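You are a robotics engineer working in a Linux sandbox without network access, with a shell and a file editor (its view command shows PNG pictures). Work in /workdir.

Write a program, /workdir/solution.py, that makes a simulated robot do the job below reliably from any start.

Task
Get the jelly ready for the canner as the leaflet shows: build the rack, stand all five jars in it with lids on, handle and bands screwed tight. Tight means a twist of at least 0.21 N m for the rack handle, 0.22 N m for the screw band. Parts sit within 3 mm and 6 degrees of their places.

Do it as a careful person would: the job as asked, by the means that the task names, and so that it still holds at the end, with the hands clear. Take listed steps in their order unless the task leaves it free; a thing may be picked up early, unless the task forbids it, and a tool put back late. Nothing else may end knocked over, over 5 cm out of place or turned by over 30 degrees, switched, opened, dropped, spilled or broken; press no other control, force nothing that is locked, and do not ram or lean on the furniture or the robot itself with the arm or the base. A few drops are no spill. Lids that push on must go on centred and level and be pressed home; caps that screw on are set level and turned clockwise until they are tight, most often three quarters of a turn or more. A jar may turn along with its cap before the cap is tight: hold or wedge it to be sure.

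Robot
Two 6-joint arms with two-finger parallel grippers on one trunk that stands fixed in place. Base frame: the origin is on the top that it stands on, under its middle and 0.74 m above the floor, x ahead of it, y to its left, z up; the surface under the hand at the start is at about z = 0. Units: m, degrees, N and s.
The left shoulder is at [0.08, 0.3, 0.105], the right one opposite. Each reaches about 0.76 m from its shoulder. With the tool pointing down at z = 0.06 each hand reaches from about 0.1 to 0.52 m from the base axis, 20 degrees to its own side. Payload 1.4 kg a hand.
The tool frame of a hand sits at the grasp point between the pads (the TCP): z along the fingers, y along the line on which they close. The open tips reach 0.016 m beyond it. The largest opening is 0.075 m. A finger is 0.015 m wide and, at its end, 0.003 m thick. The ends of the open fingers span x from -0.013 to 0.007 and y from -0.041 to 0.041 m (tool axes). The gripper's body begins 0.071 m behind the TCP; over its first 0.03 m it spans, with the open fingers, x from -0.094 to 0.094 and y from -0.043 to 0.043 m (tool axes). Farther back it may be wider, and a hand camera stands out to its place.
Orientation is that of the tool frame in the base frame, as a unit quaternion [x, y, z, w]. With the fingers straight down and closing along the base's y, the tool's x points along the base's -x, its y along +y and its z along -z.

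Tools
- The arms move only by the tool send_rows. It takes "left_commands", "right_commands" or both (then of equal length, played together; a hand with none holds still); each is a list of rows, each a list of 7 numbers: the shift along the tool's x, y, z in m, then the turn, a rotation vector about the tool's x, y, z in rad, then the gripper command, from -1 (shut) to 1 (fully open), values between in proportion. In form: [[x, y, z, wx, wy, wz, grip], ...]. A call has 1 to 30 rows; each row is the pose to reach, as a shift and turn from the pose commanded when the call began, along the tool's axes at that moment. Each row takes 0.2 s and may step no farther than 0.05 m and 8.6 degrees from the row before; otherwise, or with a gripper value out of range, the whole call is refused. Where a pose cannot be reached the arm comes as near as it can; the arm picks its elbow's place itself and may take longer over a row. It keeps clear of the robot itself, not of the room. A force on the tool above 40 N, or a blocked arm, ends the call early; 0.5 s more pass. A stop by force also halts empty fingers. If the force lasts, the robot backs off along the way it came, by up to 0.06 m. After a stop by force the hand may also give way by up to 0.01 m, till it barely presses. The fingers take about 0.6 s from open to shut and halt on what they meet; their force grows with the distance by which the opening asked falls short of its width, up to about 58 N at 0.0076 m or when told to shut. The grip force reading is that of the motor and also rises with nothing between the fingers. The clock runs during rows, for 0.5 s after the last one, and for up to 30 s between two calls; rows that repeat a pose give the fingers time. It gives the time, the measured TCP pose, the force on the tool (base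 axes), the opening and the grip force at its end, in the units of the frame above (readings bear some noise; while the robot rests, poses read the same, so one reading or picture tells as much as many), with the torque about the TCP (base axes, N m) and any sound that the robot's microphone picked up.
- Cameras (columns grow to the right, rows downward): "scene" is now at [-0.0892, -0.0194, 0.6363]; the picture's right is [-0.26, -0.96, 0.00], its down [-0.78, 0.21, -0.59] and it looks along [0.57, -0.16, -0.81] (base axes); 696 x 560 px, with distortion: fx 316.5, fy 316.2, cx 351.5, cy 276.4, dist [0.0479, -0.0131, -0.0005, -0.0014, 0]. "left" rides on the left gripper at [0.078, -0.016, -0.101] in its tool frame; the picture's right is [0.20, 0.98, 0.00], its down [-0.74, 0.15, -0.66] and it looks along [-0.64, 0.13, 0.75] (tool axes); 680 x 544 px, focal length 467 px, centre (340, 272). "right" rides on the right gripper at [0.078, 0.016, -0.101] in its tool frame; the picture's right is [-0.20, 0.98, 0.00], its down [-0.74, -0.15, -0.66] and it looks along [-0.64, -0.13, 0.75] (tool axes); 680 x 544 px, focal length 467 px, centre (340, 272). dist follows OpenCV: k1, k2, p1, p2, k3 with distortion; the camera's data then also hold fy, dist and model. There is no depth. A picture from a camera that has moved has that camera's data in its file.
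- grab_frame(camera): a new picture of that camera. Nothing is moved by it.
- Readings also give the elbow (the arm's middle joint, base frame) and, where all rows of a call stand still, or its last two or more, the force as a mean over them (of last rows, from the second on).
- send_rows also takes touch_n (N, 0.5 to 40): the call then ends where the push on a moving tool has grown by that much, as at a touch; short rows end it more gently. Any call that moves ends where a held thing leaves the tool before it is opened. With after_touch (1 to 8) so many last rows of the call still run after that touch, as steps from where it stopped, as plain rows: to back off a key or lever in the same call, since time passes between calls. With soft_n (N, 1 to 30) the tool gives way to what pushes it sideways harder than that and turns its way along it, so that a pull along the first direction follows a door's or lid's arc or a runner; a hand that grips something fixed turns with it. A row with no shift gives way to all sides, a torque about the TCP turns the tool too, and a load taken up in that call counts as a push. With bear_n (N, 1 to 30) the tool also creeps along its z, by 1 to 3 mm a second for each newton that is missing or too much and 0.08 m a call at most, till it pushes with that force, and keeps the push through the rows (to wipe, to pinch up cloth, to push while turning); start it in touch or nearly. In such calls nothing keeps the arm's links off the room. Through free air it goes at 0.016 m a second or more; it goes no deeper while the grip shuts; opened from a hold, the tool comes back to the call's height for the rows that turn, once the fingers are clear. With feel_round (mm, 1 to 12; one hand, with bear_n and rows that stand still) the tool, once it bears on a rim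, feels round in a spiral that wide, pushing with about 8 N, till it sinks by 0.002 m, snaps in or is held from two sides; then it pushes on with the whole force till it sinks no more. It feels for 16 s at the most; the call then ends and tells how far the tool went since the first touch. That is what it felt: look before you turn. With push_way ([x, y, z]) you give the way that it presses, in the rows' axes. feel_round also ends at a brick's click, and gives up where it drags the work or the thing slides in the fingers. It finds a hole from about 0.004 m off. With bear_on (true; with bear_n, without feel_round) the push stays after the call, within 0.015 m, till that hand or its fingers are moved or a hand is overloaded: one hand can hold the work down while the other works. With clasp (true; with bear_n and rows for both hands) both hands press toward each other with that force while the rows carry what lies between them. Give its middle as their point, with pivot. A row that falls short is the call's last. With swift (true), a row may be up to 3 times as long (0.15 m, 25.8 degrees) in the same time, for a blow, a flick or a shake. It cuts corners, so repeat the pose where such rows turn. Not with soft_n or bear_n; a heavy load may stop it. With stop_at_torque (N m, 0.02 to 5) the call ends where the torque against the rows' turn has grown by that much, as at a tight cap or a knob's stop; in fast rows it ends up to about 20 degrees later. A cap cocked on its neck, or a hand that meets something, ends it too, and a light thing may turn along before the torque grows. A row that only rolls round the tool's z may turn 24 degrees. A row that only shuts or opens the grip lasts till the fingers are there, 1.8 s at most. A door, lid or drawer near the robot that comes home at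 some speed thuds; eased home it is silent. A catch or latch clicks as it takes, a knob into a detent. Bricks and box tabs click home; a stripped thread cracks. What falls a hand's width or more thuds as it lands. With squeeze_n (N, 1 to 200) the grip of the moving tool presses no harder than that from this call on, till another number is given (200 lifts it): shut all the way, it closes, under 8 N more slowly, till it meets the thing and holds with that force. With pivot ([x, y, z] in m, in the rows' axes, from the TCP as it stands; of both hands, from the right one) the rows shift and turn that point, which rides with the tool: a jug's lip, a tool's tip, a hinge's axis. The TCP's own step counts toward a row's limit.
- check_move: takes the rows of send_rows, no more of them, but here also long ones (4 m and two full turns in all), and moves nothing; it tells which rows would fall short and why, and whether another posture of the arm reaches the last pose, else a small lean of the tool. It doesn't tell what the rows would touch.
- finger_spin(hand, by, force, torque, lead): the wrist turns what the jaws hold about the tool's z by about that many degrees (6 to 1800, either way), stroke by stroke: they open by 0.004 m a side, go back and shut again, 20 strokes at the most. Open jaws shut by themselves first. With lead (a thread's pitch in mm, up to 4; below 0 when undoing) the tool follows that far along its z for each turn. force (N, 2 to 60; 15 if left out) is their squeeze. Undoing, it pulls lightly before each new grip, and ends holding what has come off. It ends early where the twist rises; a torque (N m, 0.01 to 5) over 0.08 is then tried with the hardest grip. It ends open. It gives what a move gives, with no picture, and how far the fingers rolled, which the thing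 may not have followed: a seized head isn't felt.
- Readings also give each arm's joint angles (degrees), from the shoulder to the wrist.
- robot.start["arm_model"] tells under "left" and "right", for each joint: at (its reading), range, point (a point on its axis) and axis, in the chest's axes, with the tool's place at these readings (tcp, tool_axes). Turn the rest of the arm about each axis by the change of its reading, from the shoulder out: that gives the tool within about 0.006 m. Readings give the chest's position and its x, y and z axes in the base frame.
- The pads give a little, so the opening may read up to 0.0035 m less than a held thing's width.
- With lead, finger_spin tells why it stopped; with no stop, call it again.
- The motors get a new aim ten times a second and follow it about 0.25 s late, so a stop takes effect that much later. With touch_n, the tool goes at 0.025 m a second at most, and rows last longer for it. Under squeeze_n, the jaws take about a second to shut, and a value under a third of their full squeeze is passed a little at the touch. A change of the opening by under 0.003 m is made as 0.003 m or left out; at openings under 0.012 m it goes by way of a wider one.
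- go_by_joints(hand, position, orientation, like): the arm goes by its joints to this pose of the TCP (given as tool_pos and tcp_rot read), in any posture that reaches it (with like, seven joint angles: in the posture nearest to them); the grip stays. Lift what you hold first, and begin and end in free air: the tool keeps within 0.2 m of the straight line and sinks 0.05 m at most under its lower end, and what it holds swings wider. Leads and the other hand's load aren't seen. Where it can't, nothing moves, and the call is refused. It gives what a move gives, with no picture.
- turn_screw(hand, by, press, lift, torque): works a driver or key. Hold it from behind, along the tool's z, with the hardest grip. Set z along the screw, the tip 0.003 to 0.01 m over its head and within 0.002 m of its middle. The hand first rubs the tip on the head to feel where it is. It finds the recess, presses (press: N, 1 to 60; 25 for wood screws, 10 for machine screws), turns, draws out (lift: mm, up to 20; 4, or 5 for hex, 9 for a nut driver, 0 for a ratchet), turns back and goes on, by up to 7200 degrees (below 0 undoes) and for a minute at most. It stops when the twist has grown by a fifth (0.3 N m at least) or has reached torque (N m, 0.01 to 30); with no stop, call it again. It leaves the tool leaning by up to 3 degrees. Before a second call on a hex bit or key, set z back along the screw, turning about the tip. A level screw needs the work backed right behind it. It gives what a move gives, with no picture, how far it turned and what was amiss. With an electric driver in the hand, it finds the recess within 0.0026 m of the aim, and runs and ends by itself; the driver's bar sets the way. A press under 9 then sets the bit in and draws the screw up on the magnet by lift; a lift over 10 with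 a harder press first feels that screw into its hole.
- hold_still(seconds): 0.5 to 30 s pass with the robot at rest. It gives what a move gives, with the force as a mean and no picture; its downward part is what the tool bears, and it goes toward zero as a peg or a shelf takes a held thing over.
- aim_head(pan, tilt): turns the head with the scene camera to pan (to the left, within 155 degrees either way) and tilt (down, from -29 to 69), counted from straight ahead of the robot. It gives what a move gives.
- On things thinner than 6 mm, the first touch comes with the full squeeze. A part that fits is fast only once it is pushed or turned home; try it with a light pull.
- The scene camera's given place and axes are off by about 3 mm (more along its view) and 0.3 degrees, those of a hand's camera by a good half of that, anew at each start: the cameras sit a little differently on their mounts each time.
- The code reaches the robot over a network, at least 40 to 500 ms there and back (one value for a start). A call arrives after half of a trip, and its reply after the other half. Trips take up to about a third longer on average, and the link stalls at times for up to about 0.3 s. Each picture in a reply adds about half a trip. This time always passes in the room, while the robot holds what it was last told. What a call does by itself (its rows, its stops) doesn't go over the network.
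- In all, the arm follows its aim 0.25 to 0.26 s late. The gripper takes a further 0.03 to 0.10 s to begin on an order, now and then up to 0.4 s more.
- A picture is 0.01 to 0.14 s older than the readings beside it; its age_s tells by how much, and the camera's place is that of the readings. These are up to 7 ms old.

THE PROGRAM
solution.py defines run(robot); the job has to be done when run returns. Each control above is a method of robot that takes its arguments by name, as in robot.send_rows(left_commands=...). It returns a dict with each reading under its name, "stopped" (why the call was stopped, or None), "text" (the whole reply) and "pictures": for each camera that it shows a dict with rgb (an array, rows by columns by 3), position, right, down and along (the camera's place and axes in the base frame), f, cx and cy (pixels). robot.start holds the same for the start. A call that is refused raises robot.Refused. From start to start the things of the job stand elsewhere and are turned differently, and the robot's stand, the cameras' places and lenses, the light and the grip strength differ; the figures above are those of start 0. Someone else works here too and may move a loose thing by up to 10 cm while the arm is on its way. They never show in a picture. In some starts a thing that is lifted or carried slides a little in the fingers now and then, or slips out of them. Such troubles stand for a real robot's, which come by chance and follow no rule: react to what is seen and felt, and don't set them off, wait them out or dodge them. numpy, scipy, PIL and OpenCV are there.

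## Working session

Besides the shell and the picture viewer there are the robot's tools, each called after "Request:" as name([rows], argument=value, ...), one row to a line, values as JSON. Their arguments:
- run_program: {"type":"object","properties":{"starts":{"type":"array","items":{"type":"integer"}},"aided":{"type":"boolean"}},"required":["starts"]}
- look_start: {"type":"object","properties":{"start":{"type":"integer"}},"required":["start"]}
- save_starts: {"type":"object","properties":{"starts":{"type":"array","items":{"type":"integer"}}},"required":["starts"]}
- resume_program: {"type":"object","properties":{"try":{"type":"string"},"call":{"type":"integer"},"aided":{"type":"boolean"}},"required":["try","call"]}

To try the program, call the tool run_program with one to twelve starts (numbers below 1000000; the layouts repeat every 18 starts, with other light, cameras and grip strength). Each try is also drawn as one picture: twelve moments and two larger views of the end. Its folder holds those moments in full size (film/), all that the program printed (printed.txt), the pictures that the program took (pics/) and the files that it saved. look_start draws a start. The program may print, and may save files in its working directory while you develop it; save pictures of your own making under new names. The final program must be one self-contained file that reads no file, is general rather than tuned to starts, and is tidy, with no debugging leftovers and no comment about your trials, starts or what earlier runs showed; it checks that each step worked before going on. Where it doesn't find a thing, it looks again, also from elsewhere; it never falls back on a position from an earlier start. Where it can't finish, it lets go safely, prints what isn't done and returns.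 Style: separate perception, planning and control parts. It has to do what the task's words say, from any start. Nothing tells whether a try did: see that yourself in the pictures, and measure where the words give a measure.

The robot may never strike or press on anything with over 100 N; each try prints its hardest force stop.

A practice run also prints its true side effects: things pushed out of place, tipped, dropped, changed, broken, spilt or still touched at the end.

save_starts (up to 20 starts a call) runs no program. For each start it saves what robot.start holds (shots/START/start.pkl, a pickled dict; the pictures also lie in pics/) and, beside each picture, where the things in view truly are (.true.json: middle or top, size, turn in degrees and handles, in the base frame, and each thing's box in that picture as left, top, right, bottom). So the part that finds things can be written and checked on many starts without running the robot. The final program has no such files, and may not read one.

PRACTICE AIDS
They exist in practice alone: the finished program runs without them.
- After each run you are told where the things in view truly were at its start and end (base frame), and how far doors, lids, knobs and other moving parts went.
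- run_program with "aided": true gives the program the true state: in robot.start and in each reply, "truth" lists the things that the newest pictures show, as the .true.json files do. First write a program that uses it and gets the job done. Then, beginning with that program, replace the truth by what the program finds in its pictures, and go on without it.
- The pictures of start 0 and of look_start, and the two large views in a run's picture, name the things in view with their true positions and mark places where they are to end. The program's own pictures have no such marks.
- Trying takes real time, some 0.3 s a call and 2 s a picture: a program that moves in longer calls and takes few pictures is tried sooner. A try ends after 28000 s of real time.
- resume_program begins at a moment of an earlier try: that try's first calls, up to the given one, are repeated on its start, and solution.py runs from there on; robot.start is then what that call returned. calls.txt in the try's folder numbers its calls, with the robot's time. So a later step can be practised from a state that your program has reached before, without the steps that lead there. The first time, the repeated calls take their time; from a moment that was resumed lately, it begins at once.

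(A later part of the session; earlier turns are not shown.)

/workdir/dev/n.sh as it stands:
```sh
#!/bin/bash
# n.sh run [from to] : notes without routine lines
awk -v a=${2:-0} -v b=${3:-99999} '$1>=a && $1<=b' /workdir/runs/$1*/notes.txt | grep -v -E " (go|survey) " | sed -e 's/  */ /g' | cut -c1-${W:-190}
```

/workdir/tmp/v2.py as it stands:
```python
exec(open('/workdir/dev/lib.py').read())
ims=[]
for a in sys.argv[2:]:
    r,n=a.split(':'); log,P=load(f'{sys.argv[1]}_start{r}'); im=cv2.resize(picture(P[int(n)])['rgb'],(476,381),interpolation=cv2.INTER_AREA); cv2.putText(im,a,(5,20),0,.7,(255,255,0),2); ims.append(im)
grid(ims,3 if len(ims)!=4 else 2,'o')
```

```bash
cd /workdir && W=130 dev/n.sh 047_start144 | grep -E "SETBACK|HOP|SEATED|LIFT|RUN DOWN|TURNING|hangs|HANDLE T|fallen" | cut -c1-170 | tail -75
```

```text
 485 #279 p56 SEATED jar place=1 off=(0.2 -0.1 1.4|-0.0 -0.1 -0.0) T[jel -1,-1 z6 y-125 t0] T[pla +6,-67 z0 y7 t0]
 485 #280 p57 HOP jar right grip0 lean40 from (474,120,8.0 t0) to 2 (256,-178,6.0 t0) cost 1.7 q[ 46 47 -32 -55 4 5]
 536 #302 p61 SEATED jar place=2 off=(-0.8 1.2 0.1|-0.1 0.1 -0.0) T[jel -0,+1 z6 y-126 t0] T[pla +66,-13 z0 y7 t0]
 536 #303 p62 HOP jar right grip0 lean40 from (495,13,8.0 t0) to 3 (286,-251,6.0 t0) cost 1.9 q[ 37 33 -9 -64 4 5]
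 576 #327 p67 SEATED jar place=3 off=(-0.4 0.1 1.3|0.1 -0.0 0.0) T[jel -0,-2 z6 y173 t0] T[pla +34,+55 z0 y7 t0]
 576 #328 p68 HOP jar left grip0 lean10 from (394,208,8.0 t0) to None (175,-91,0.0 t0) cost 3.1 q[-16 17 6 -33 1 4]
 617 #347 p72 HOP jar right grip0 lean-0 from (175,-91,0.0 t0) to 4 (363,-241,6.0 t0) cost 0.0 q[ 61 4 25 -29 0 1]
 665 #371 p76 SEATED jar place=4 off=(-0.1 -0.2 0.3|0.3 0.2 0.0) T[jel +3,-2 z6 y164 t0] T[pla -42,+47 z0 y7 t0]
 665 #372 p77 HOP jar left grip0 lean10 from (473,208,8.0 t0) to None (160,-106,0.0 t0) cost 3.1 q[-12 35 -20 -25 0 -2]
 703 #389 p81 HOP jar right grip0 lean0 from (160,-106,0.0 t0) to 0 (378,-166,6.0 t0) cost 0.0 q[ 62 0 29 -29 0 2]
 747 #410 p85 SEATED jar place=0 off=(0.0 0.1 0.1|0.2 0.3 -0.0) T[jel +2,-1 z6 y145 t0] T[pla -58,-28 z0 y7 t0]
 747 #411 p86 HOP lid right grip0 lean-0 from (320,30,19.0 t0) to 4 (363,-242,68.0 t0) cost 0.3 q[ 57 40 -18 -22 0 -63]
 783 #433 p91 SEATED lid place=4 off=(0.6 0.9 -1.7|0.6 -0.2 0.0) T[lid +1,+0 z66 y161 t0] T[jel +1,+1 z6 y164 t0]
 783 #434 p92 HOP lid right grip0 lean10 from (396,31,19.0 t0) to 0 (378,-166,68.0 t0) cost 0.3 q[ 44 49 -34 -24 1 4]
 811 #452 p96 SEATED lid place=0 off=(-1.9 -0.5 -1.7|-0.1 0.2 -0.0) T[lid -2,-1 z66 y-124 t0] T[jel -1,-1 z6 y145 t0]
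 811 #453 p97 HOP lid right grip0 lean-10 from (320,118,19.0 t0) to 1 (311,-128,68.0 t0) cost 1.5 q[ 67 48 -29 -21 10 -104]
 844 #472 p101 SEATED lid place=1 off=(-0.5 -0.4 -1.4|-1.9 0.0 0.0) T[lid +1,+0 z66 y-118 t0] T[jel +1,-1 z6 y-125 t0]
 844 #473 p102 HOP lid right grip0 lean30 from (244,206,19.0 t0) to 2 (252,-179,68.0 t0) cost 2.9 q[ 70 43 -21 -52 0 0]
 878 #493 p106 SEATED lid place=2 off=(3.1 -0.4 -0.7|-0.1 0.1 -0.0) T[lid +4,+0 z66 y-165 t0] T[jel +3,+0 z6 y-126 t0]
 878 #494 p107 HOP lid right grip0 lean30 from (320,207,19.0 t0) to 3 (285,-250,68.0 t0) cost 3.7 q[ 63 52 -37 -45 2 3]
 915 #515 p111 SEATED lid place=3 off=(0.6 0.5 -0.0|0.2 -0.6 0.0) T[lid +1,-1 z66 y-97 t0] T[jel +1,-0 z6 y170 t0]
 915 #516 p112 HOP band right grip0 lean-0 from (218,-438,8.0 t0) to 0 (380,-166,62.0 t0) cost 0.0 q[-41 1 37 -38 0 -1]
 948 #536 p118 hangs fits=[0.43 0.41] lid=0.77 T[jel -0,+0 z6 y145 t0]
 965 #548 p121 hangs fits=[0.51 0.42] lid=0.82 T[jel +0,-1 z6 y145 t0]
 991 #566 p124 SEATED band place=0 off=(-1.1 1.9 1.0|-0.1 -0.0 0.0) T[ban -232,+171 z0 y-56 t0] T[jel +1,+1 z6 y149 t0]
 991 #566 p124 TURNING right deg=90.00 q=[27.4 24.1 -4.3 -19.8 -0.0 -37.5]
 1054 #605 p131 RUN DOWN high=62.77 now=58.40 T[ban -232,+174 z0 y-56 t0]
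 1054 #605 p131 LIFT right lean=0 q=[20.3 26.0 -6.0 -20.0 -0.0 15.5] (200,-0,80.0 t50)
 1137 #654 p138 SEATED sealed jar place=0 off=(-0.1 0.0 0.4|0.1 -0.1 -0.0) T[jel +2,-1 z6 y135 t0] T[pla -59,-30 z0 y7 t0]
 1137 #655 p139 HOP band right grip0 lean-0 from (253,-543,8.0 t0) to 4 (364,-241,62.0 t0) cost 0.5 q[-51 21 12 -34 0 -1]
 1170 #673 p144 hangs fits=[0.61 0.37] lid=0.79 T[jel +0,+0 z6 y164 t0]
 1183 #683 p147 SEATED band place=4 off=(-0.7 1.3 1.3|0.0 0.0 0.0) T[ban -218,+245 z0 y-56 t0] T[jel +0,-0 z6 y165 t0]
 1183 #683 p147 TURNING right deg=90.00 q=[10.4 18.4 3.6 -22.0 -0.0 5.8]
 1246 #722 p154 RUN DOWN high=63.52 now=58.40 T[ban -214,+249 z0 y-56 t0]
 1246 #722 p154 LIFT right lean=0 q=[8.4 17.6 5.8 -23.4 -0.0 13.8] (200,-0,80.0 t50)
 1348 #785 p163 SEATED sealed jar place=4 off=(0.4 0.2 0.7|-0.0 0.1 -0.0) T[jel +2,-2 z6 y77 t0] T[pla -43,+46 z0 y7 t0]
 1348 #786 p164 HOP band right grip0 lean-0 from (144,6,0.0 t0) to 2 (254,-177,62.0 t0) cost 0.7 q[ 74 24 11 -35 0 4]
 1384 #805 p169 hangs fits=[0.57 0.34] lid=0.85 T[jel +0,-2 z6 y-126 t0]
 1395 #813 p172 hangs fits=[0.54 0.38] lid=0.82 T[jel +0,-1 z6 y-126 t0]
 1411 #824 p175 hangs fits=[0.58 0.38] lid=0.88 T[jel +1,-1 z6 y-126 t0]
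 1426 #834 p178 hangs fits=[0.33 0.44] lid=0.40 T[jel -0,-1 z16 y-126 t3]
 1434 #844 p183 SETBACK the band or its place doesn't show aim_at:2499 < offer:2571 < put_in:2593 < install:2834 < attempt:3007
 1471 #861 p187 HOP band right grip0 lean-10 from (134,-459,0.0 t0) to 2 (256,-182,62.0 t0) cost 1.6 q[-63 5 38 -33 1 -3]
 1503 #881 p194 SETBACK the band or its place doesn't show aim_at:2499 < offer:2571 < put_in:2593 < install:2834 < attempt:3007
 1536 #897 p198 HOP lid right grip0 lean-10 from (257,-181,65.3 t1) to 2 (256,-181,68.0 t0) cost 3.9 q[ 46 4 24 -21 8 -48]
 1550 #904 p200 SETBACK the fingers missed the lid close_on:2372 < seize:2378 < take:2404 < install:2826 < attempt:3007
 1570 #912 p203 HOP lid right grip0 lean-20 from (257,-181,65.3 t0) to 2 (256,-181,68.0 t0) cost 5.0 q[ 54 3 28 -21 17 -59]
 1584 #918 p205 SETBACK the fingers missed the lid close_on:2372 < seize:2378 < take:2404 < install:2826 < attempt:3007
 1604 #926 p208 HOP lid right grip0 lean0 from (257,-181,65.3 t0) to 2 (257,-181,68.0 t0) cost 5.7 q[ 41 -5 30 -25 0 -63]
 1618 #933 p210 SETBACK the fingers missed the lid close_on:2372 < seize:2378 < take:2404 < install:2826 < attempt:3007
 1763 #1005 p240 HOP lid right grip0 lean20 from (257,-181,65.3 t0) to 2 (257,-181,68.0 t0) cost 6.5 q[ 34 -16 39 -38 13 38]
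 1775 #1011 p242 SETBACK the fingers missed the lid close_on:2372 < seize:2378 < take:2404 < install:2826 < attempt:3007
 1796 #1021 p245 HOP lid right grip0 lean10 from (257,-181,65.3 t0) to 2 (257,-179,68.0 t0) cost 6.7 q[ 34 -9 32 -23 -10 -90]
 1812 #1029 p247 SETBACK the fingers missed the lid close_on:2372 < seize:2378 < take:2404 < install:2826 < attempt:3007
 1834 #1037 p250 HOP lid right grip0 lean0 from (257,-181,65.3 t0) to 2 (258,-179,68.0 t0) cost 6.9 q[ 41 -5 30 -25 0 -63]
 1848 #1043 p252 SETBACK the fingers missed the lid close_on:2372 < seize:2378 < take:2404 < install:2826 < attempt:3007
 1870 #1051 p255 HOP band right grip0 lean0 from (295,-436,8.0 t0) to 1 (314,-126,62.0 t0) cost 1.9 q[-30 14 23 -36 0 0]
 1908 #1074 p261 hangs fits=[0.62 0.37] lid=0.82 T[jel +1,-0 z6 y-125 t0]
 1929 #1090 p264 SEATED band place=1 off=(-3.0 -2.0 0.6|-0.0 -0.2 0.0) T[ban +67,-39 z57 y-58 t0] T[jel -1,-2 z6 y-125 t0]
 1929 #1090 p264 TURNING right deg=90.00 q=[42.5 7.0 17.6 -24.7 0.0 -92.0]
 1993 #1129 p271 RUN DOWN high=62.94 now=58.28 T[ban +69,-35 z57 y-58 t0]
 1993 #1129 p271 LIFT right lean=0 q=[37.7 16.4 7.3 -23.7 -0.0 -26.7] (200,-0,80.0 t50)
 2080 #1182 p279 SEATED sealed jar place=1 off=(0.3 0.8 0.2|0.2 0.1 0.0) T[jel +3,-1 z6 y-154 t0] T[pla +9,-68 z0 y7 t0]
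 2080 #1183 p280 HOP band right grip0 lean-0 from (138,94,0.0 t0) to 3 (286,-247,62.0 t0) cost 2.5 q[ 79 42 -18 -24 0 -1]
 2119 #1205 p285 SEATED band place=3 off=(-1.6 0.6 1.0|-0.1 -0.0 -0.0) T[ban +0,-2 z62 y-83 t0] T[jel +0,-2 z6 y169 t0]
 2119 #1205 p285 TURNING right deg=60.00 q=[-2.1 2.0 25.6 -21.5 -8.0 52.7]
 2199 #1265 p295 RUN DOWN high=64.11 now=59.64 T[ban +2,-2 z58 y-174 t0]
 2199 #1265 p295 LIFT right lean=30 q=[2.8 -21.8 45.0 -42.8 -23.2 -47.9] (200,0,80.0 t50)
 2308 #1332 p304 SEATED sealed jar place=3 off=(-1.6 -0.0 0.9|0.5 -0.0 0.0) T[jel +0,-2 z6 y124 t0] T[pla +34,+55 z0 y7 t0]
 2435 #1398 p332 SETBACK no lid is within reach install:2822 < attempt:3007
 2578 #1471 p363 SETBACK no lid is within reach install:2822 < attempt:3007
 2719 #1542 p394 SETBACK no lid is within reach install:2822 < attempt:3007
 2879 #1613 p425 SETBACK no lid is within reach install:2822 < attempt:3007
 3023 #1687 p456 SETBACK no lid is within reach install:2822 < attempt:3007
 3164 #1758 p487 SETBACK no lid is within reach install:2822 < attempt:3007
```

```bash
cd /workdir && W=210 dev/n.sh 047_start144 1395 1505; python3 tmp/v2.py 047 144:175 144:177 144:178 144:179 144:183 144:185
```

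```text
 1395 #813 p172 in hand band fit=0.77 moved=(-0.0 0.1 0.1|0.2 -0.1 0.0)
 1395 #813 p172 hangs fits=[0.54 0.38] lid=0.82 T[jel +0,-1 z6 y-126 t0]
 1397 #815 p173 in hand band fit=0.80 moved=(0.3 0.0 -0.4|0.1 0.2 0.0)
 1397 #815 p173 racked fit=0.57 moved=(0.1 0.0 -1.2|-0.1 0.3 0.0)
 1397 #815 p173 lid fit=0.80 moved=(0.2 0.1 -0.1|-0.1 0.0 -0.0) T[lid +1,-1 z66 y-165 t0] T[jel +0,-1 z6 y-126 t0]
 1397 #815 p173 aim miss=(0.4 0.1 0.0|0.1 0.2 0.1)
 1397 #815 p173 racked fit=0.83 moved=(-0.3 -0.2 0.2|1.0 0.7 -0.0)
 1397 #815 p173 beneath off=(0.5 0.4 -2.0|0.3 0.4 0.0)
 1402 #818 p173 trim n=3 miss=[0.16 -0.39]
 1406 #819 p173 lowered sunk=3.00 off=[-1.01 -0.36] T[ban +0,-1 z59 y8 t9]
 1409 #822 p174 in hand band fit=0.71 moved=(-1.2 -0.1 -1.3|0.2 -10.7 0.0)
 1409 #822 p174 tilted on foot=[0.2 -2.2 -1.9] T[ban +0,-2 z59 y6 t10]
 1411 #824 p175 in hand band fit=0.75 moved=(-0.3 0.0 0.2|-0.0 -0.7 -0.0)
 1411 #824 p175 hangs fits=[0.58 0.38] lid=0.88 T[jel +1,-1 z6 y-126 t0]
 1413 #826 p176 in hand band fit=0.76 moved=(-0.2 -0.0 0.1|-0.0 -0.7 -0.0)
 1413 #826 p176 racked fit=0.62 moved=(0.2 -0.6 -1.7|0.0 0.2 0.0)
 1413 #826 p176 lid fit=0.88 moved=(0.1 0.1 -0.2|-0.6 -0.1 -0.0) T[lid +1,-1 z66 y-167 t0] T[jel +1,-0 z6 y-126 t0]
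 1413 #826 p176 aim miss=(1.2 -1.1 0.0|-0.5 -0.5 0.0)
 1413 #826 p176 racked fit=0.90 moved=(0.2 -0.8 -0.7|-0.9 -0.5 0.0)
 1413 #826 p176 beneath off=(0.4 0.1 -2.7|-0.7 0.3 0.0)
 1416 #828 p176 trim n=2 miss=[0.18 0.12]
 1421 #829 p176 lowered sunk=3.85 off=[-0.50 -1.96] T[ban -2,+0 z62 y0 t2]
 1424 #832 p177 in hand band fit=0.70 moved=(-1.3 0.0 -1.4|0.2 -0.4 0.1)
 1424 #832 p177 tilted on foot=[-0.7 -2.2 -3.6] T[ban -1,-1 z62 y-1 t1]
 1426 #834 p178 in hand band fit=0.70 moved=(1.4 0.2 -1.0|-0.0 3.7 -0.0)
 1426 #834 p178 hangs fits=[0.33 0.44] lid=0.40 T[jel -0,-1 z16 y-126 t3]
 1428 #836 p179 in hand band fit=0.69 moved=(0.1 0.0 -0.1|0.0 0.2 0.0)
 1428 #836 p179 racked fit=0.32 moved=(0.1 -7.5 -0.0|-0.1 0.0 0.0)
 1429 #838 p180 in hand band fit=0.68 moved=(-0.5 -0.1 0.3|0.0 -1.4 0.0)
 1429 #838 p180 racked fit=0.34 moved=(-0.9 -7.0 -0.4|0.0 0.0 -0.0)
 1430 #840 p181 in hand band fit=0.66 moved=(0.2 0.0 -0.1|-0.1 0.5 -0.0)
 1430 #840 p181 racked fit=0.35 moved=(-1.4 -7.9 -0.2|-0.0 0.1 -0.0)
 1432 #842 p182 in hand band fit=0.70 moved=(-1.0 -0.1 0.7|0.0 -2.8 0.0)
 1432 #842 p182 racked fit=0.37 moved=(-1.5 -7.5 -0.1|-0.2 0.1 0.0)
 1434 #844 p183 in hand band fit=0.69 moved=(0.2 0.0 -0.0|-0.1 0.8 -0.1)
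 1434 #844 p183 racked fit=0.36 moved=(0.5 -7.3 -0.2|-0.1 0.0 0.0)
 1434 #844 p183 SETBACK the band or its place doesn't show aim_at:2499 < offer:2571 < put_in:2593 < install:2834 < attempt:3007
 1440 #847 p183 LAG by=[0.8 1.7 1.0 -5.7 -4.9 0.8]
 1440 #847 p183 ASTRAY by=[-0.6 -1.2 -0.4 4.9 4.7 -0.2]
 1442 #849 p183 LAG by=[0.8 1.8 1.1 -5.9 -5.0 0.3]
 1442 #850 p184 in hand band fit=0.37 moved=(-3.1 0.5 -1.8|0.0 -5.1 0.0)
 1442 #850 p184 in hand band fit=0.38 moved=(-8.3 -0.1 -9.3|0.2 -12.0 0.1)
 1444 #851 p184 LAG by=[0.6 2.4 1.6 -7.6 -5.2 -0.5]
 1450 #852 p184 LAG by=[-0.1 2.4 1.5 -11.1 -1.0 -0.1]
 1450 #852 p184 set down (130,-206,32.1 t25) T[ban -11,-55 z-11 y-25 t92]
 1471 #860 p186 plate n=17 moved=(0.4 -2.9 0.2|-0.4 0.1 -0.0)
 1471 #861 p187 HOP band right grip0 lean-10 from (134,-459,0.0 t0) to 2 (256,-182,62.0 t0) cost 1.6 q[-63 5 38 -33 1 -3]
 1478 #864 p188 locate band fit=0.66 (133,-459,0.7 t1) moved=(-0.9 0.1 0.7|1.1 -0.1 0.0) T[ban +1,+255 z-10 y-27 t90]
 1480 #866 p189 locate band fit=0.70 (133,-459,1.1 t0) moved=(-0.0 -0.1 0.4|0.4 0.1 0.0) T[ban +1,+255 z-10 y-27 t90]
 1484 #868 p189 shut width=48.80 miss=(-0.2 -1.4 -0.4|-0.1 0.0 -0.2) moved=(0.7 0.7 -0.4|0.3 -0.3 -0.0)
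 1497 #873 p190 in hand band fit=0.79 moved=(0.5 0.7 0.1|0.1 -0.9 0.0)
 1497 #873 p190 racked fit=0.33 moved=(-5.0 1.9 0.3|0.1 0.1 0.0)
 1499 #875 p191 in hand band fit=0.81 moved=(-0.1 0.0 0.1|0.0 0.0 0.0)
 1499 #875 p191 racked fit=0.31 moved=(1.5 2.5 0.1|0.1 0.0 -0.0)
 1500 #877 p192 in hand band fit=0.81 moved=(0.0 0.0 -0.0|0.0 0.1 0.0)
 1500 #877 p192 racked fit=0.33 moved=(2.9 3.7 0.5|0.0 0.1 0.0)
 1502 #879 p193 in hand band fit=0.79 moved=(-0.0 -0.0 0.0|0.1 0.0 0.0)
 1502 #879 p193 racked fit=0.32 moved=(-0.1 2.9 0.2|0.0 -0.0 -0.0)
 1503 #881 p194 in hand band fit=0.79 moved=(-0.0 0.0 0.0|-0.2 0.0 -0.0)
 1503 #881 p194 racked fit=0.31 moved=(-2.6 2.0 0.2|0.1 0.1 0.0)
 1503 #881 p194 SETBACK the band or its place doesn't show aim_at:2499 < offer:2571 < put_in:2593 < install:2834 < attempt:3007
```

View /workdir/tmp/o.png

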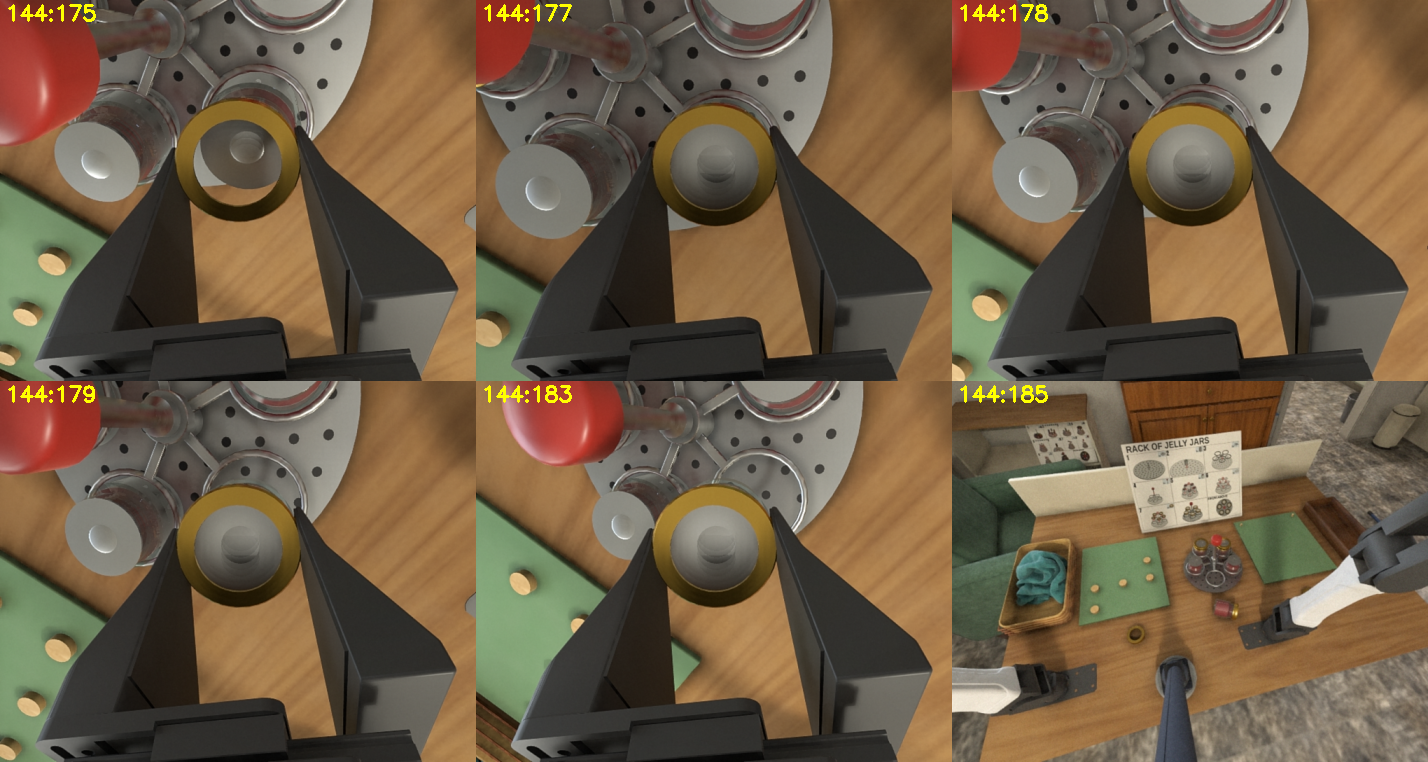

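```bash
cd /workdir && grep -H " hangs " runs/04*/notes.txt | sed -e 's/  */ /g' -e 's#runs/##' -e 's#/notes.txt:##' | awk '{print}' > tmp/hangs.txt; wc -l tmp/hangs.txt; grep -v " z6 " tmp/hangs.txt | cut -c1-130; echo; grep " z6 " tmp/hangs.txt | sed -e 's/.*lid=//' | sort | head -12; cat dev/watch.py | head -120
```

```text
252 tmp/hangs.txt
041_start102 976 #569 p120 hangs fits=[0.41 0.55] T[jel +0,+3 z13 y155 t1]
041_start102 1200 #710 p143 hangs fits=[0.39 0.53] T[jel -2,+2 z16 y145 t2]
041_start102 1428 #842 p167 hangs fits=[0.31 0.44] T[jel -6,+2 z17 y-157 t2]
041_start102 1850 #1079 p213 hangs fits=[0.42 0.55] T[jel -1,+2 z16 y-44 t1]
041_start102 2116 #1256 p243 hangs fits=[0.33 0.59] T[jel -0,+3 z17 y-116 t2]
041_start103 1618 #780 p172 hangs fits=[0.43 0.42] T[jel -4,-1 z17 y29 t2]
041_start104 1382 #700 p156 hangs fits=[0.33 0.49] T[jel +1,+2 z16 y142 t2]
041_start104 1704 #874 p188 hangs fits=[0.33 0.51] T[jel +2,+3 z17 y163 t2]
041_start104 2029 #1052 p223 hangs fits=[0.39 0.53] T[jel +0,-0 z15 y28 t2]
041_start104 2390 #1231 p257 hangs fits=[0.30 0.35] T[jel +1,-1 z20 y-82 t3]
041_start104 2701 #1396 p286 hangs fits=[0.28 0.39] T[jel +2,+2 z18 y-131 t3]
041_start105 965 #596 p122 hangs fits=[0.48 0.43] T[jel +2,-3 z17 y174 t2]
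041_start105 1342 #770 p162 hangs fits=[0.36 0.49] T[jel +1,-3 z13 y-167 t1]
041_start106 1025 #595 p134 hangs fits=[0.42 0.62] T[jel +1,-4 z17 y75 t2]
041_start106 1294 #755 p158 hangs fits=[0.32 0.45] T[jel -5,+0 z13 y-127 t0]
041_start106 1555 #903 p184 hangs fits=[0.35 0.48] T[jel -3,-6 z18 y76 t1]
041_start106 1839 #1086 p215 hangs fits=[0.44 0.53] T[jel -3,-3 z17 y6 t2]
041_start106 2068 #1227 p241 hangs fits=[0.39 0.41] T[jel -2,-3 z18 y-175 t3]
041_start107 1599 #890 p192 hangs fits=[0.42 0.54] T[jel +1,-1 z17 y-164 t2]
041_start107 1858 #1045 p220 hangs fits=[0.44 0.55] T[jel -1,-1 z16 y60 t2]
041_start107 2081 #1186 p244 hangs fits=[0.41 0.52] T[jel +0,-2 z18 y95 t2]
041_start107 2433 #1387 p280 hangs fits=[0.42 0.44] T[jel +2,+1 z18 y117 t3]
041_start107 2651 #1520 p304 hangs fits=[0.32 0.49] T[jel +1,-1 z19 y-137 t3]
041_start108 1474 #700 p168 hangs fits=[0.38 0.51] T[jel -0,-0 z17 y118 t2]
041_start108 1712 #822 p190 hangs fits=[0.35 0.44] T[jel +2,-3 z18 y-174 t2]
041_start108 1972 #959 p214 hangs fits=[0.34 0.45] T[jel -0,-1 z18 y18 t3]
041_start108 2233 #1097 p238 hangs fits=[0.25 0.33] T[jel +3,-3 z16 y-140 t3]
041_start108 2827 #1377 p289 hangs fits=[0.29 0.37] T[jel +1,-2 z16 y-156 t3]
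041_start109 1219 #646 p141 hangs fits=[0.36 0.44] T[jel +2,-2 z16 y-178 t2]
041_start109 1546 #838 p181 hangs fits=[0.32 0.51] T[jel +0,+2 z17 y123 t2]
041_start109 1799 #983 p204 hangs fits=[0.38 0.50] T[jel +3,+2 z15 y-19 t1]
041_start109 2064 #1139 p227 hangs fits=[0.34 0.41] T[jel +3,-0 z17 y50 t3]
041_start110 1116 #580 p125 hangs fits=[0.42 0.55] T[jel -4,+1 z14 y-164 t2]
041_start110 1340 #708 p148 hangs fits=[0.34 0.45] T[jel -3,-1 z16 y106 t2]
041_start110 1760 #938 p187 hangs fits=[0.39 0.52] T[jel -3,+0 z13 y157 t1]
041_start110 2002 #1068 p212 hangs fits=[0.35 0.56] T[jel -3,-0 z15 y46 t2]
041_start110 2260 #1213 p238 hangs fits=[0.27 0.35] T[jel -1,-1 z17 y-112 t2]
047_start144 1426 #834 p178 hangs fits=[0.33 0.44] lid=0.40 T[jel -0,-1 z16 y-126 t3]

0.19 T[jel -5,-0 z6 y47 t0]
0.69 T[jel +3,+0 z6 y131 t0]
0.69 T[jel +3,-0 z6 y131 t0]
0.70 T[jel -1,-0 z6 y-171 t0]
0.71 T[jel -1,+2 z6 y-137 t0]
0.71 T[jel -2,+4 z6 y108 t0]
0.71 T[jel -4,-1 z6 y-109 t0]
0.72 T[jel +3,-1 z6 y131 t0]
0.73 T[jel +0,-0 z6 y-171 t0]
0.73 T[jel -1,-1 z6 y-170 t0]
0.74 T[jel +1,+0 z6 y98 t0]
0.74 T[jel -0,+2 z6 y-137 t0]

# ---- development only ----
import pickle, time, traceback
np.set_printoptions(precision=2, suppress=True, linewidth=220)
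TRUE_NAMES = {'jar': 'jelly', 'sealed jar': 'jelly'}
class Watch:
    log = []; truth = []; t = 0; ncall = 0; npic = 0; job = None; lines = []; t0 = time.time(); marks = []; t0sim = 0; span = 4200; most = 14
def _fmt(k, v):
    if k in ('truth', 'truth2'):
        kind, F = v; name = kind if isinstance(kind, str) else TRUE_NAMES.get(kind.name, kind.name)
        c = F[:3, 3] if isinstance(kind, str) else Part(kind, F).middle
        ts = sorted([t for t in Watch.truth if name in t['name']], key=lambda t: distance(t['centre'], c))[:1]
        return ''.join('T[%s %+.0f,%+.0f z%.0f y%d t%d]' % (name[:3], *((np.array(t['centre']) - c)[:2] * 1e3), 1e3 * t['foot_top_z'][0], t['yaw'], t['tilt']) for t in ts)
    if k == 'hop':
        held = inverse(v.tool) @ v.frame
        return '%s grip%d lean%.0f from %s to %s %s cost %.1f q%s' % (v.side, v.part.kind.grips.index(v.grip), np.degrees(np.arctan2(-held[0, 2], -held[2, 2])), _fmt('', v.frame), v.spot.place, _fmt('', v.spot.frame), v.cost, np.degrees(solve_joints(v.side, v.tool)).round().astype(int))
    if k == 'world':
        return ' '.join('%s%s(%.0f,%.0f)' % (p.kind.name[0], ('' if p.upright else '_') + '?' * p.doubtful, *p.middle[:2] * 1e3) for p in v.loose)
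    if k == 'trace': return ' < '.join('%s:%d' % (f.name, f.lineno) for f in traceback.extract_tb(__import__('sys').exc_info()[2])[::-1])
    if isinstance(v, np.ndarray) and v.shape == (4, 4): return '(%.0f,%.0f,%.1f t%.0f)' % (*v[:3, 3] * 1e3, np.degrees(np.arccos(np.clip(v[2, 2], -1, 1))))
    if isinstance(v, np.ndarray) and v.shape == (6,) and k in ('moved', 'miss', 'off'): return '%s=(%.1f %.1f %.1f|%.1f %.1f %.1f)' % (k, *v[:3] * 1e3, *np.degrees(v[3:]))
    if isinstance(v, np.ndarray): return '%s=[%s]' % (k, ' '.join(('%.1f' if np.abs(v).max() > 2 else '%.2f') % x for x in v.ravel()))
    return '%s=%.2f' % (k, v) if isinstance(v, float) else '%s=%s' % (k, v)
def note(*words, **kw):
    line = '%5.0f #%d p%d ' % (Watch.t, Watch.ncall, Watch.npic) + ' '.join(words) + ' ' + ' '.join(_fmt(k, v) for k, v in kw.items())
    Watch.lines.append(line)
    if Watch.job:
        with open('notes.txt', 'a') as f: f.write(line + '\n')
def dump_world(w):
    P = lambda p: (p.kind.name, p.frame.copy(), p.sure)
    return dict(mats=w.mats, leaflet=w.leaflet, rack=w.rack, cloth=w.cloth, pucks=list(w.pucks), loose=[P(p) for p in w.loose], ghosts=[P(p) for p in w.ghosts],
                placed={(k.name, p): f for (k, p), f in w.placed.items()}, tight={(k.name, p) for k, p in w.tight}, sealed=set(w.sealed), upset={k.name for k in w.upset})
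class Cap(Exception): pass
class Spy:
    def __init__(s, robot): s._r = robot; s.start = robot.start; s.Refused = robot.Refused
    def __getattr__(s, name):
        f = getattr(s._r, name)
        def g(**kw):
            if Watch.t - Watch.t0sim > Watch.span or Watch.job.setbacks > Watch.most: raise Cap()
            r = f(**kw); Watch.ncall += 1; Watch.t = r.get('t', Watch.t)
            if r.get('truth') is not None: Watch.truth = r['truth']
            if r.get('sound'): note('SOUND', str(r['sound']))
            for l in r.get('text', '').split('\n'):
                if 'short by' in l or 'out of reach' in l or 'itself' in l: note('SHORT', l[:260])
            if r.get('pictures'):
                Watch.npic += 1; job = Watch.job
                Watch.log.append(dict(npic=Watch.npic, ncall=Watch.ncall, t=Watch.t, truth=r.get('truth'), pic={c: {k: v for k, v in p.items() if k != 'rgb'} for c, p in r['pictures'].items()}, world=dump_world(job.world),
                    state={side: dict(tool=h.tool, q=h.q, cam=h.tool @ h.model.mount, width=h.width, values=h.model.values, cargo=h.cargo and (h.cargo.kind.name, h.cargo.frame.copy(), h.cargo.kind is SEALED_JAR)) for side, h in job.hands.items()}))
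                if Watch.npic % 20 == 0: pickle.dump(Watch.log, open('log.pkl', 'wb'))
            return r
        return g
def watch(job):
    Watch.job = job; job.link.robot = Spy(job.link.robot)
_run = run
def run(robot):
    try: _run(robot)
    except Cap: print('CAP', Watch.job.world.undone())
    finally:
        pickle.dump(Watch.log, open('log.pkl', 'wb')); print('t=%.0f calls=%d pics=%d real=%.0f cpu=%.0f' % (Watch.t, Watch.ncall, Watch.npic, time.time() - Watch.t0, time.process_time()))
```

```bash
cd /workdir && cat dev/src/21_fit.py
```

```text
# ---------------------------------------------------------------------------
# Perception: fitting a part's outline to a picture
# ---------------------------------------------------------------------------

EDGE_LEVEL = 0.12    # change of tone over two pixels that counts as half an edge


def ring(count):
    """Outward directions and tangents round a level circle."""
    angles = (np.arange(count) + 0.5) * 2 * np.pi / count
    out = np.c_[np.cos(angles), np.sin(angles), np.zeros(count)]
    return out, np.cross(UP, out)


def along_line(a, b, count):
    a, b = np.asarray(a, float), np.asarray(b, float)
    return a + (np.arange(count)[:, None] + 0.5) / count * (b - a), np.tile(unit(b - a), (count, 1))


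class Lines:
    """A shape whose outline is the same straight edges from every side: (from, to, number of points)."""

    middle = np.zeros(3)

    def __init__(self, edges):
        self.traced = tuple(map(np.vstack, zip(*(along_line(*edge) for edge in edges))))

    def outline(self, eye):
        return self.traced


class Turned:
    """A part that is round about its z, with its origin in its foot. Sizes are (radius, height) in mm."""

    def __init__(self, solid, rims, walls=()):
        self.rims = np.reshape(rims, (-1, 2)) / 1000
        self.walls = np.reshape(walls, (-1, 2, 2)) / 1000
        self.middle = np.mean(solid, 0) * (0, 0.001) @ [[0, 0, 0], UP]
        section = np.zeros((520, 160), np.uint8)
        both_halves = [(20 + 4 * (r if r > 0 else -5), 20 + 4 * z) for r, z in solid]
        cv2.fillPoly(section, [np.round(both_halves).astype(np.int32)], 1)
        self.section = cv2.erode(section, np.ones((3, 3), np.uint8))

    def contains(self, points):
        column = np.minimum(20.5 + 4000 * np.hypot(points[..., 0], points[..., 1]), 159).astype(int)
        return self.section[np.clip(20.5 + 4000 * points[..., 2], 0, 519).astype(int), column]

    def blocks(self, points, eye):
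        """Whether the part itself stands between these points and the eye."""
        way = (eye - points) / np.linalg.norm(eye - points, axis=1, keepdims=True)
        return self.contains(points[:, None] + way[:, None] * np.geomspace(0.0008, 0.12, 60)[:, None]).any(1)

    def edges(self, eye):
        pieces = []
        for radius, height in self.rims:
            out, tangent = ring(int(14 + 1500 * radius))
            pieces.append((out * radius + height * UP, tangent))
        for (r0, z0), (r1, z1) in self.walls:
            cosine = (r0 + (r1 - r0) / (z1 - z0) * (eye[2] - z0)) / max(np.hypot(eye[0], eye[1]), 1e-6)
            for turn in (-1, 1) if abs(cosine) < 1 else ():
                out = heading(bearing(eye) + turn * np.arccos(cosine))
                pieces.append(along_line(out * r0 + z0 * UP, out * r1 + z1 * UP, int(2 + 400 * abs(z1 - z0))))
        return pieces

    def outline(self, eye):
        """Points on the edges that show from the eye, and the edges' directions there."""
        points, tangents = map(np.vstack, zip(*self.edges(eye)))
        shown = ~self.blocks(points, eye)
        return points[shown], tangents[shown]


class Wheel(Turned):
    """A turned part with level rings of round section: wires, or the rounded edges of a knob."""

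    def __init__(self, hub, ring_middles, ring_radius, wire_radius):
        super().__init__(*hub)
        self.ring_middles, self.ring_radius, self.wire_radius = ring_middles, ring_radius, wire_radius

    def edges(self, eye):
        pieces = super().edges(eye)
        out, tangent = ring(24)
        for middle in self.ring_middles:
            wire = middle + out * self.ring_radius
            across = np.cross(tangent, eye - wire)
            across *= self.wire_radius / np.linalg.norm(across, axis=1, keepdims=True)
            pieces += [(wire + across, tangent), (wire - across, tangent)]
        return pieces


class Group:
    """Parts, each a shape and a pose, as one shape. Others may stand in the way without counting to it."""

    middle = np.zeros(3)

    def __init__(self, members, screens=()):
        self.members, self.screens = list(members), list(screens)

    def outline(self, eye):
        pieces = []
        for member in self.members:
            shape, frame = member
            points, tangents = shape.outline(apply(inverse(frame), eye))
            points, tangents = apply(frame, points), tangents @ frame[:3, :3].T
            for other in self.members + self.screens:
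                if other is not member and len(points):
                    shown = ~other[0].blocks(apply(inverse(other[1]), points), apply(inverse(other[1]), eye))
                    points, tangents = points[shown], tangents[shown]
            pieces.append((points, tangents))
        return tuple(map(np.vstack, zip(*pieces)))


class Paint:
    """The coloured surfaces of a round part: for each colour a line of (radius, height) in mm, from below upward."""

    def __init__(self, **lines):
        out, self.patches = ring(16)[0], {}
        for colour, line in lines.items():
            points, faces = [], []
            for a, b in itertools.pairwise(np.array(line) / 1000):
                spots = along_line(a, b, int(np.linalg.norm(b - a) / 0.008) + 1)[0]
                outward, upward = (b - a) / len(spots)
                points += [radius * out + height * UP for radius, height in spots]
                faces += [radius * (upward * out - outward * UP) for radius, _ in spots]
            self.patches[colour] = np.vstack(points), np.vstack(faces)
        self.middle = np.vstack([points for points, _ in self.patches.values()]).mean(0) * UP
        self.hues = {'red' if colour == 'knob' else colour for colour in lines}    # that other parts may share

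    def cover(self, view, turns, places):
        """For each pose, how much of the picture these surfaces would fill, and how much of that has their colours."""
        filled = matched = 1e-9
        for colour, patch in self.patches.items():
            points, faces = (vectors @ turns.transpose(0, 2, 1) for vectors in patch)
            rays = view.eye - points - places[:, None]
            pixels = view.project(view.eye - rays)
            sizes = view.shows(pixels) * np.maximum(np.sum(faces * rays, -1), 0) / np.sum(rays ** 2, -1) ** 1.5
            filled += sizes.sum(1)
            matched += np.sum(sizes * sample(view.shares[colour], pixels), 1)
        return np.array([filled, matched])

    def share(self, views, frame):
        """How much of these surfaces shows in the right colours, from 0 to 1."""
        filled, matched = sum(self.cover(view, frame[None, :3, :3], frame[None, :3, 3])[:, 0] for view in views)
        return matched / max(filled, 1e-6)


def trace(view, shape, frame):
    """The outline of a shape where the picture shows it: base-frame points, pixels and pixel normals."""
    points, tangents = shape.outline(apply(inverse(frame), view.eye))
    points, tangents = apply(frame, points), tangents @ frame[:3, :3].T
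    pixels = view.project(points)
    way = view.project(points + 1e-4 * tangents) - pixels
    normals = way[:, ::-1] * (1, -1) / np.maximum(np.linalg.norm(way, axis=1, keepdims=True), 1e-9)
    shown = view.shows(pixels)
    return points[shown], pixels[shown], normals[shown]


def point_weights(view, points, pixels):
    """Lets outline points count for less where they crowd together, as on a rim that is seen edge on."""
    apart = 0.0014 * view.focal / np.linalg.norm(points.mean(0) - view.eye)
    return 1 / cKDTree(pixels).query_ball_point(pixels, apart, return_length=True)


def edge_strength(view, pixels, normals):
    """How plainly an edge runs through each pixel across its normal, from 0 to 1."""
    xx, xy, yy = np.moveaxis(sample(view.slopes, pixels), -1, 0)
    across = np.abs(xx * normals[..., 0] ** 2 + 2 * xy * normals[..., 0] * normals[..., 1] + yy * normals[..., 1] ** 2)
    plain = np.maximum(np.sqrt(across) - np.sqrt(np.abs(xx + yy - across)), 0)
    return plain / (plain + EDGE_LEVEL)


def nearest_edges(view, pixels, normals, reach):
    """For each pixel, the distance along its normal to the likeliest edge, and that edge's strength."""
    steps = np.arange(-np.ceil(2 * reach) - 1, np.ceil(2 * reach) + 2) / 2
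    line = pixels[:, None] + normals[:, None] * steps[:, None]
    sideways = normals[:, None, ::-1] * (1.3, -1.3)
    strength = sum(edge_strength(view, line + k * sideways, normals[:, None]) for k in (-1, 0, 1)) / 3
    before, peak, after = strength[:, :-2], strength[:, 1:-1], strength[:, 2:]
    merit = np.where((peak > before) & (peak >= after), peak, 0) * np.exp(-(steps[1:-1] / reach) ** 2)
    best = np.arange(len(pixels)), merit.argmax(1)
    bend = np.minimum(before[best] - 2 * peak[best] + after[best], -1e-6)
    distance = steps[1:-1][best[1]] + np.clip(0.25 * (before[best] - after[best]) / bend, -0.25, 0.25)
    return distance, np.where(merit[best] > 0, peak[best], 0)


def best_shifts(view, pixels, normals, weights, reach, count):
    """The shifts of an outline in the picture, within reach, that lay it on most edges."""
    steps = np.arange(-reach, reach + 1, 1.5)
    shifts = np.stack(np.meshgrid(steps, steps), -1).reshape(-1, 2)
    thin = slice(None, None, len(pixels) // 120 + 1)
    score = (edge_strength(view, shifts[:, None] + pixels[thin], normals[thin]) @ weights[thin]).reshape(len(steps), -1)
    score = cv2.GaussianBlur(score.astype(np.float32), (0, 0), 0.8)
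    peaks = np.flatnonzero(score == cv2.dilate(score, np.ones((5, 5), np.uint8)))
    return shifts[peaks[np.argsort(-score.ravel()[peaks])[:count]]]


def edge_pulls(view, shape, frame, reach):
    """A row for each outline point: how far the nearest edge is, how much that counts, and how the point follows
    each shift and turn of the shape."""
    points, pixels, normals = trace(view, shape, frame)
    if len(points) < 12:
        return np.empty((0, 8))
    distance, strength = nearest_edges(view, pixels, normals, reach)
    slope = np.stack([np.sum((view.project(points + 1e-5 * a) - pixels) * normals, 1) for a in np.eye(3)], 1) * 1e5
    return np.c_[distance, strength * point_weights(view, points, pixels), slope,
                 np.cross(points - apply(frame, shape.middle), slope)]


def settle_outline(views, shape, frame, guess, spread, reaches, axes=np.eye(3)):
    """Draws the outline onto the nearest edges in all views, held near the guess by the spread of each motion."""
    to_base = np.kron(np.eye(2), axes)
    for reach in reaches:
        pulls = np.vstack([edge_pulls(view, shape, frame, reach) for view in views])
        distance, strength, rates = pulls[:, 0], pulls[:, 1], pulls[:, 2:] @ to_base * spread
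        pivot = apply(frame, shape.middle)
        strayed = np.r_[pivot - apply(guess, shape.middle), gap(guess, frame)[3:]] @ to_base / spread
        step = np.zeros(6)
        for _ in range(5):
            weight = 0.4 * strength / (1 + ((distance - rates @ step) / (0.3 * reach)) ** 2) ** 2
            step = np.linalg.solve((rates.T * weight) @ rates + np.eye(6), (rates.T * weight) @ distance - strayed)
        step = to_base @ (step * spread)
        frame = pose(rot(step[3:]), pivot + step[:3]) @ shifted(frame, -pivot)
    return frame


def edge_matches(view, shape, frame, blur):
    """A row for each outline point: how well it lies on an edge, and how much that counts."""
    points, pixels, normals = trace(view, shape, frame)
    if len(pixels) < 12:
        return np.empty((0, 2))
    distance, strength = nearest_edges(view, pixels, normals, blur / 0.6)
    return np.c_[np.minimum(strength / 0.4, 1) * np.exp(-(distance / blur) ** 2), point_weights(view, points, pixels)]


def support(views, shape, frame, blur=1.2):
    """How well the pictures bear out this pose, from 0 to 1, if edges may lie about so many pixels off."""
    matches, weights = np.vstack([edge_matches(view, shape, frame, blur) for view in views]).T
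    return float(matches @ weights / max(weights.sum(), 1e-9))


def fit_outline(view, shape, guesses, spread, search, axes=np.eye(3), paint=None):
    """The pose, within `search` m of one of the guesses, that fits the picture best, and its support.

    The first guess is the likeliest one, and wins where another is barely better. A paint helps to choose."""
    best = 0.0, guesses[0], 0.0
    for guess in guesses:
        points, pixels, normals = trace(view, shape, guess)
        if len(points) < 12:
            continue
        middle = apply(guess, shape.middle)
        scale = view.focal / ((middle - view.eye) @ view.frame[:3, 2])
        wide = axes * np.asarray(spread[:3]) ** 2 @ axes.T
        rates = np.stack([view.project(middle + 1e-4 * a) - view.project(middle) for a in np.eye(3)], 1) * 1e4
        for shift in best_shifts(view, pixels, normals, point_weights(view, points, pixels), min(search * scale, 70), 3):
            start = shifted(guess, wide @ rates.T @ np.linalg.solve(rates @ wide @ rates.T, shift))
            frame = settle_outline([view], shape, start, guess, np.asarray(spread), (5, 4, 3, 2.5, 2, 2), axes)
            fit = support([view], shape, frame)
            merit = fit + 0.02 * (guess is guesses[0]) + (0.5 * paint.share([view], frame) if paint else 0)
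            best = max(best, (merit, frame, fit), key=first)
    return best[1:]
```

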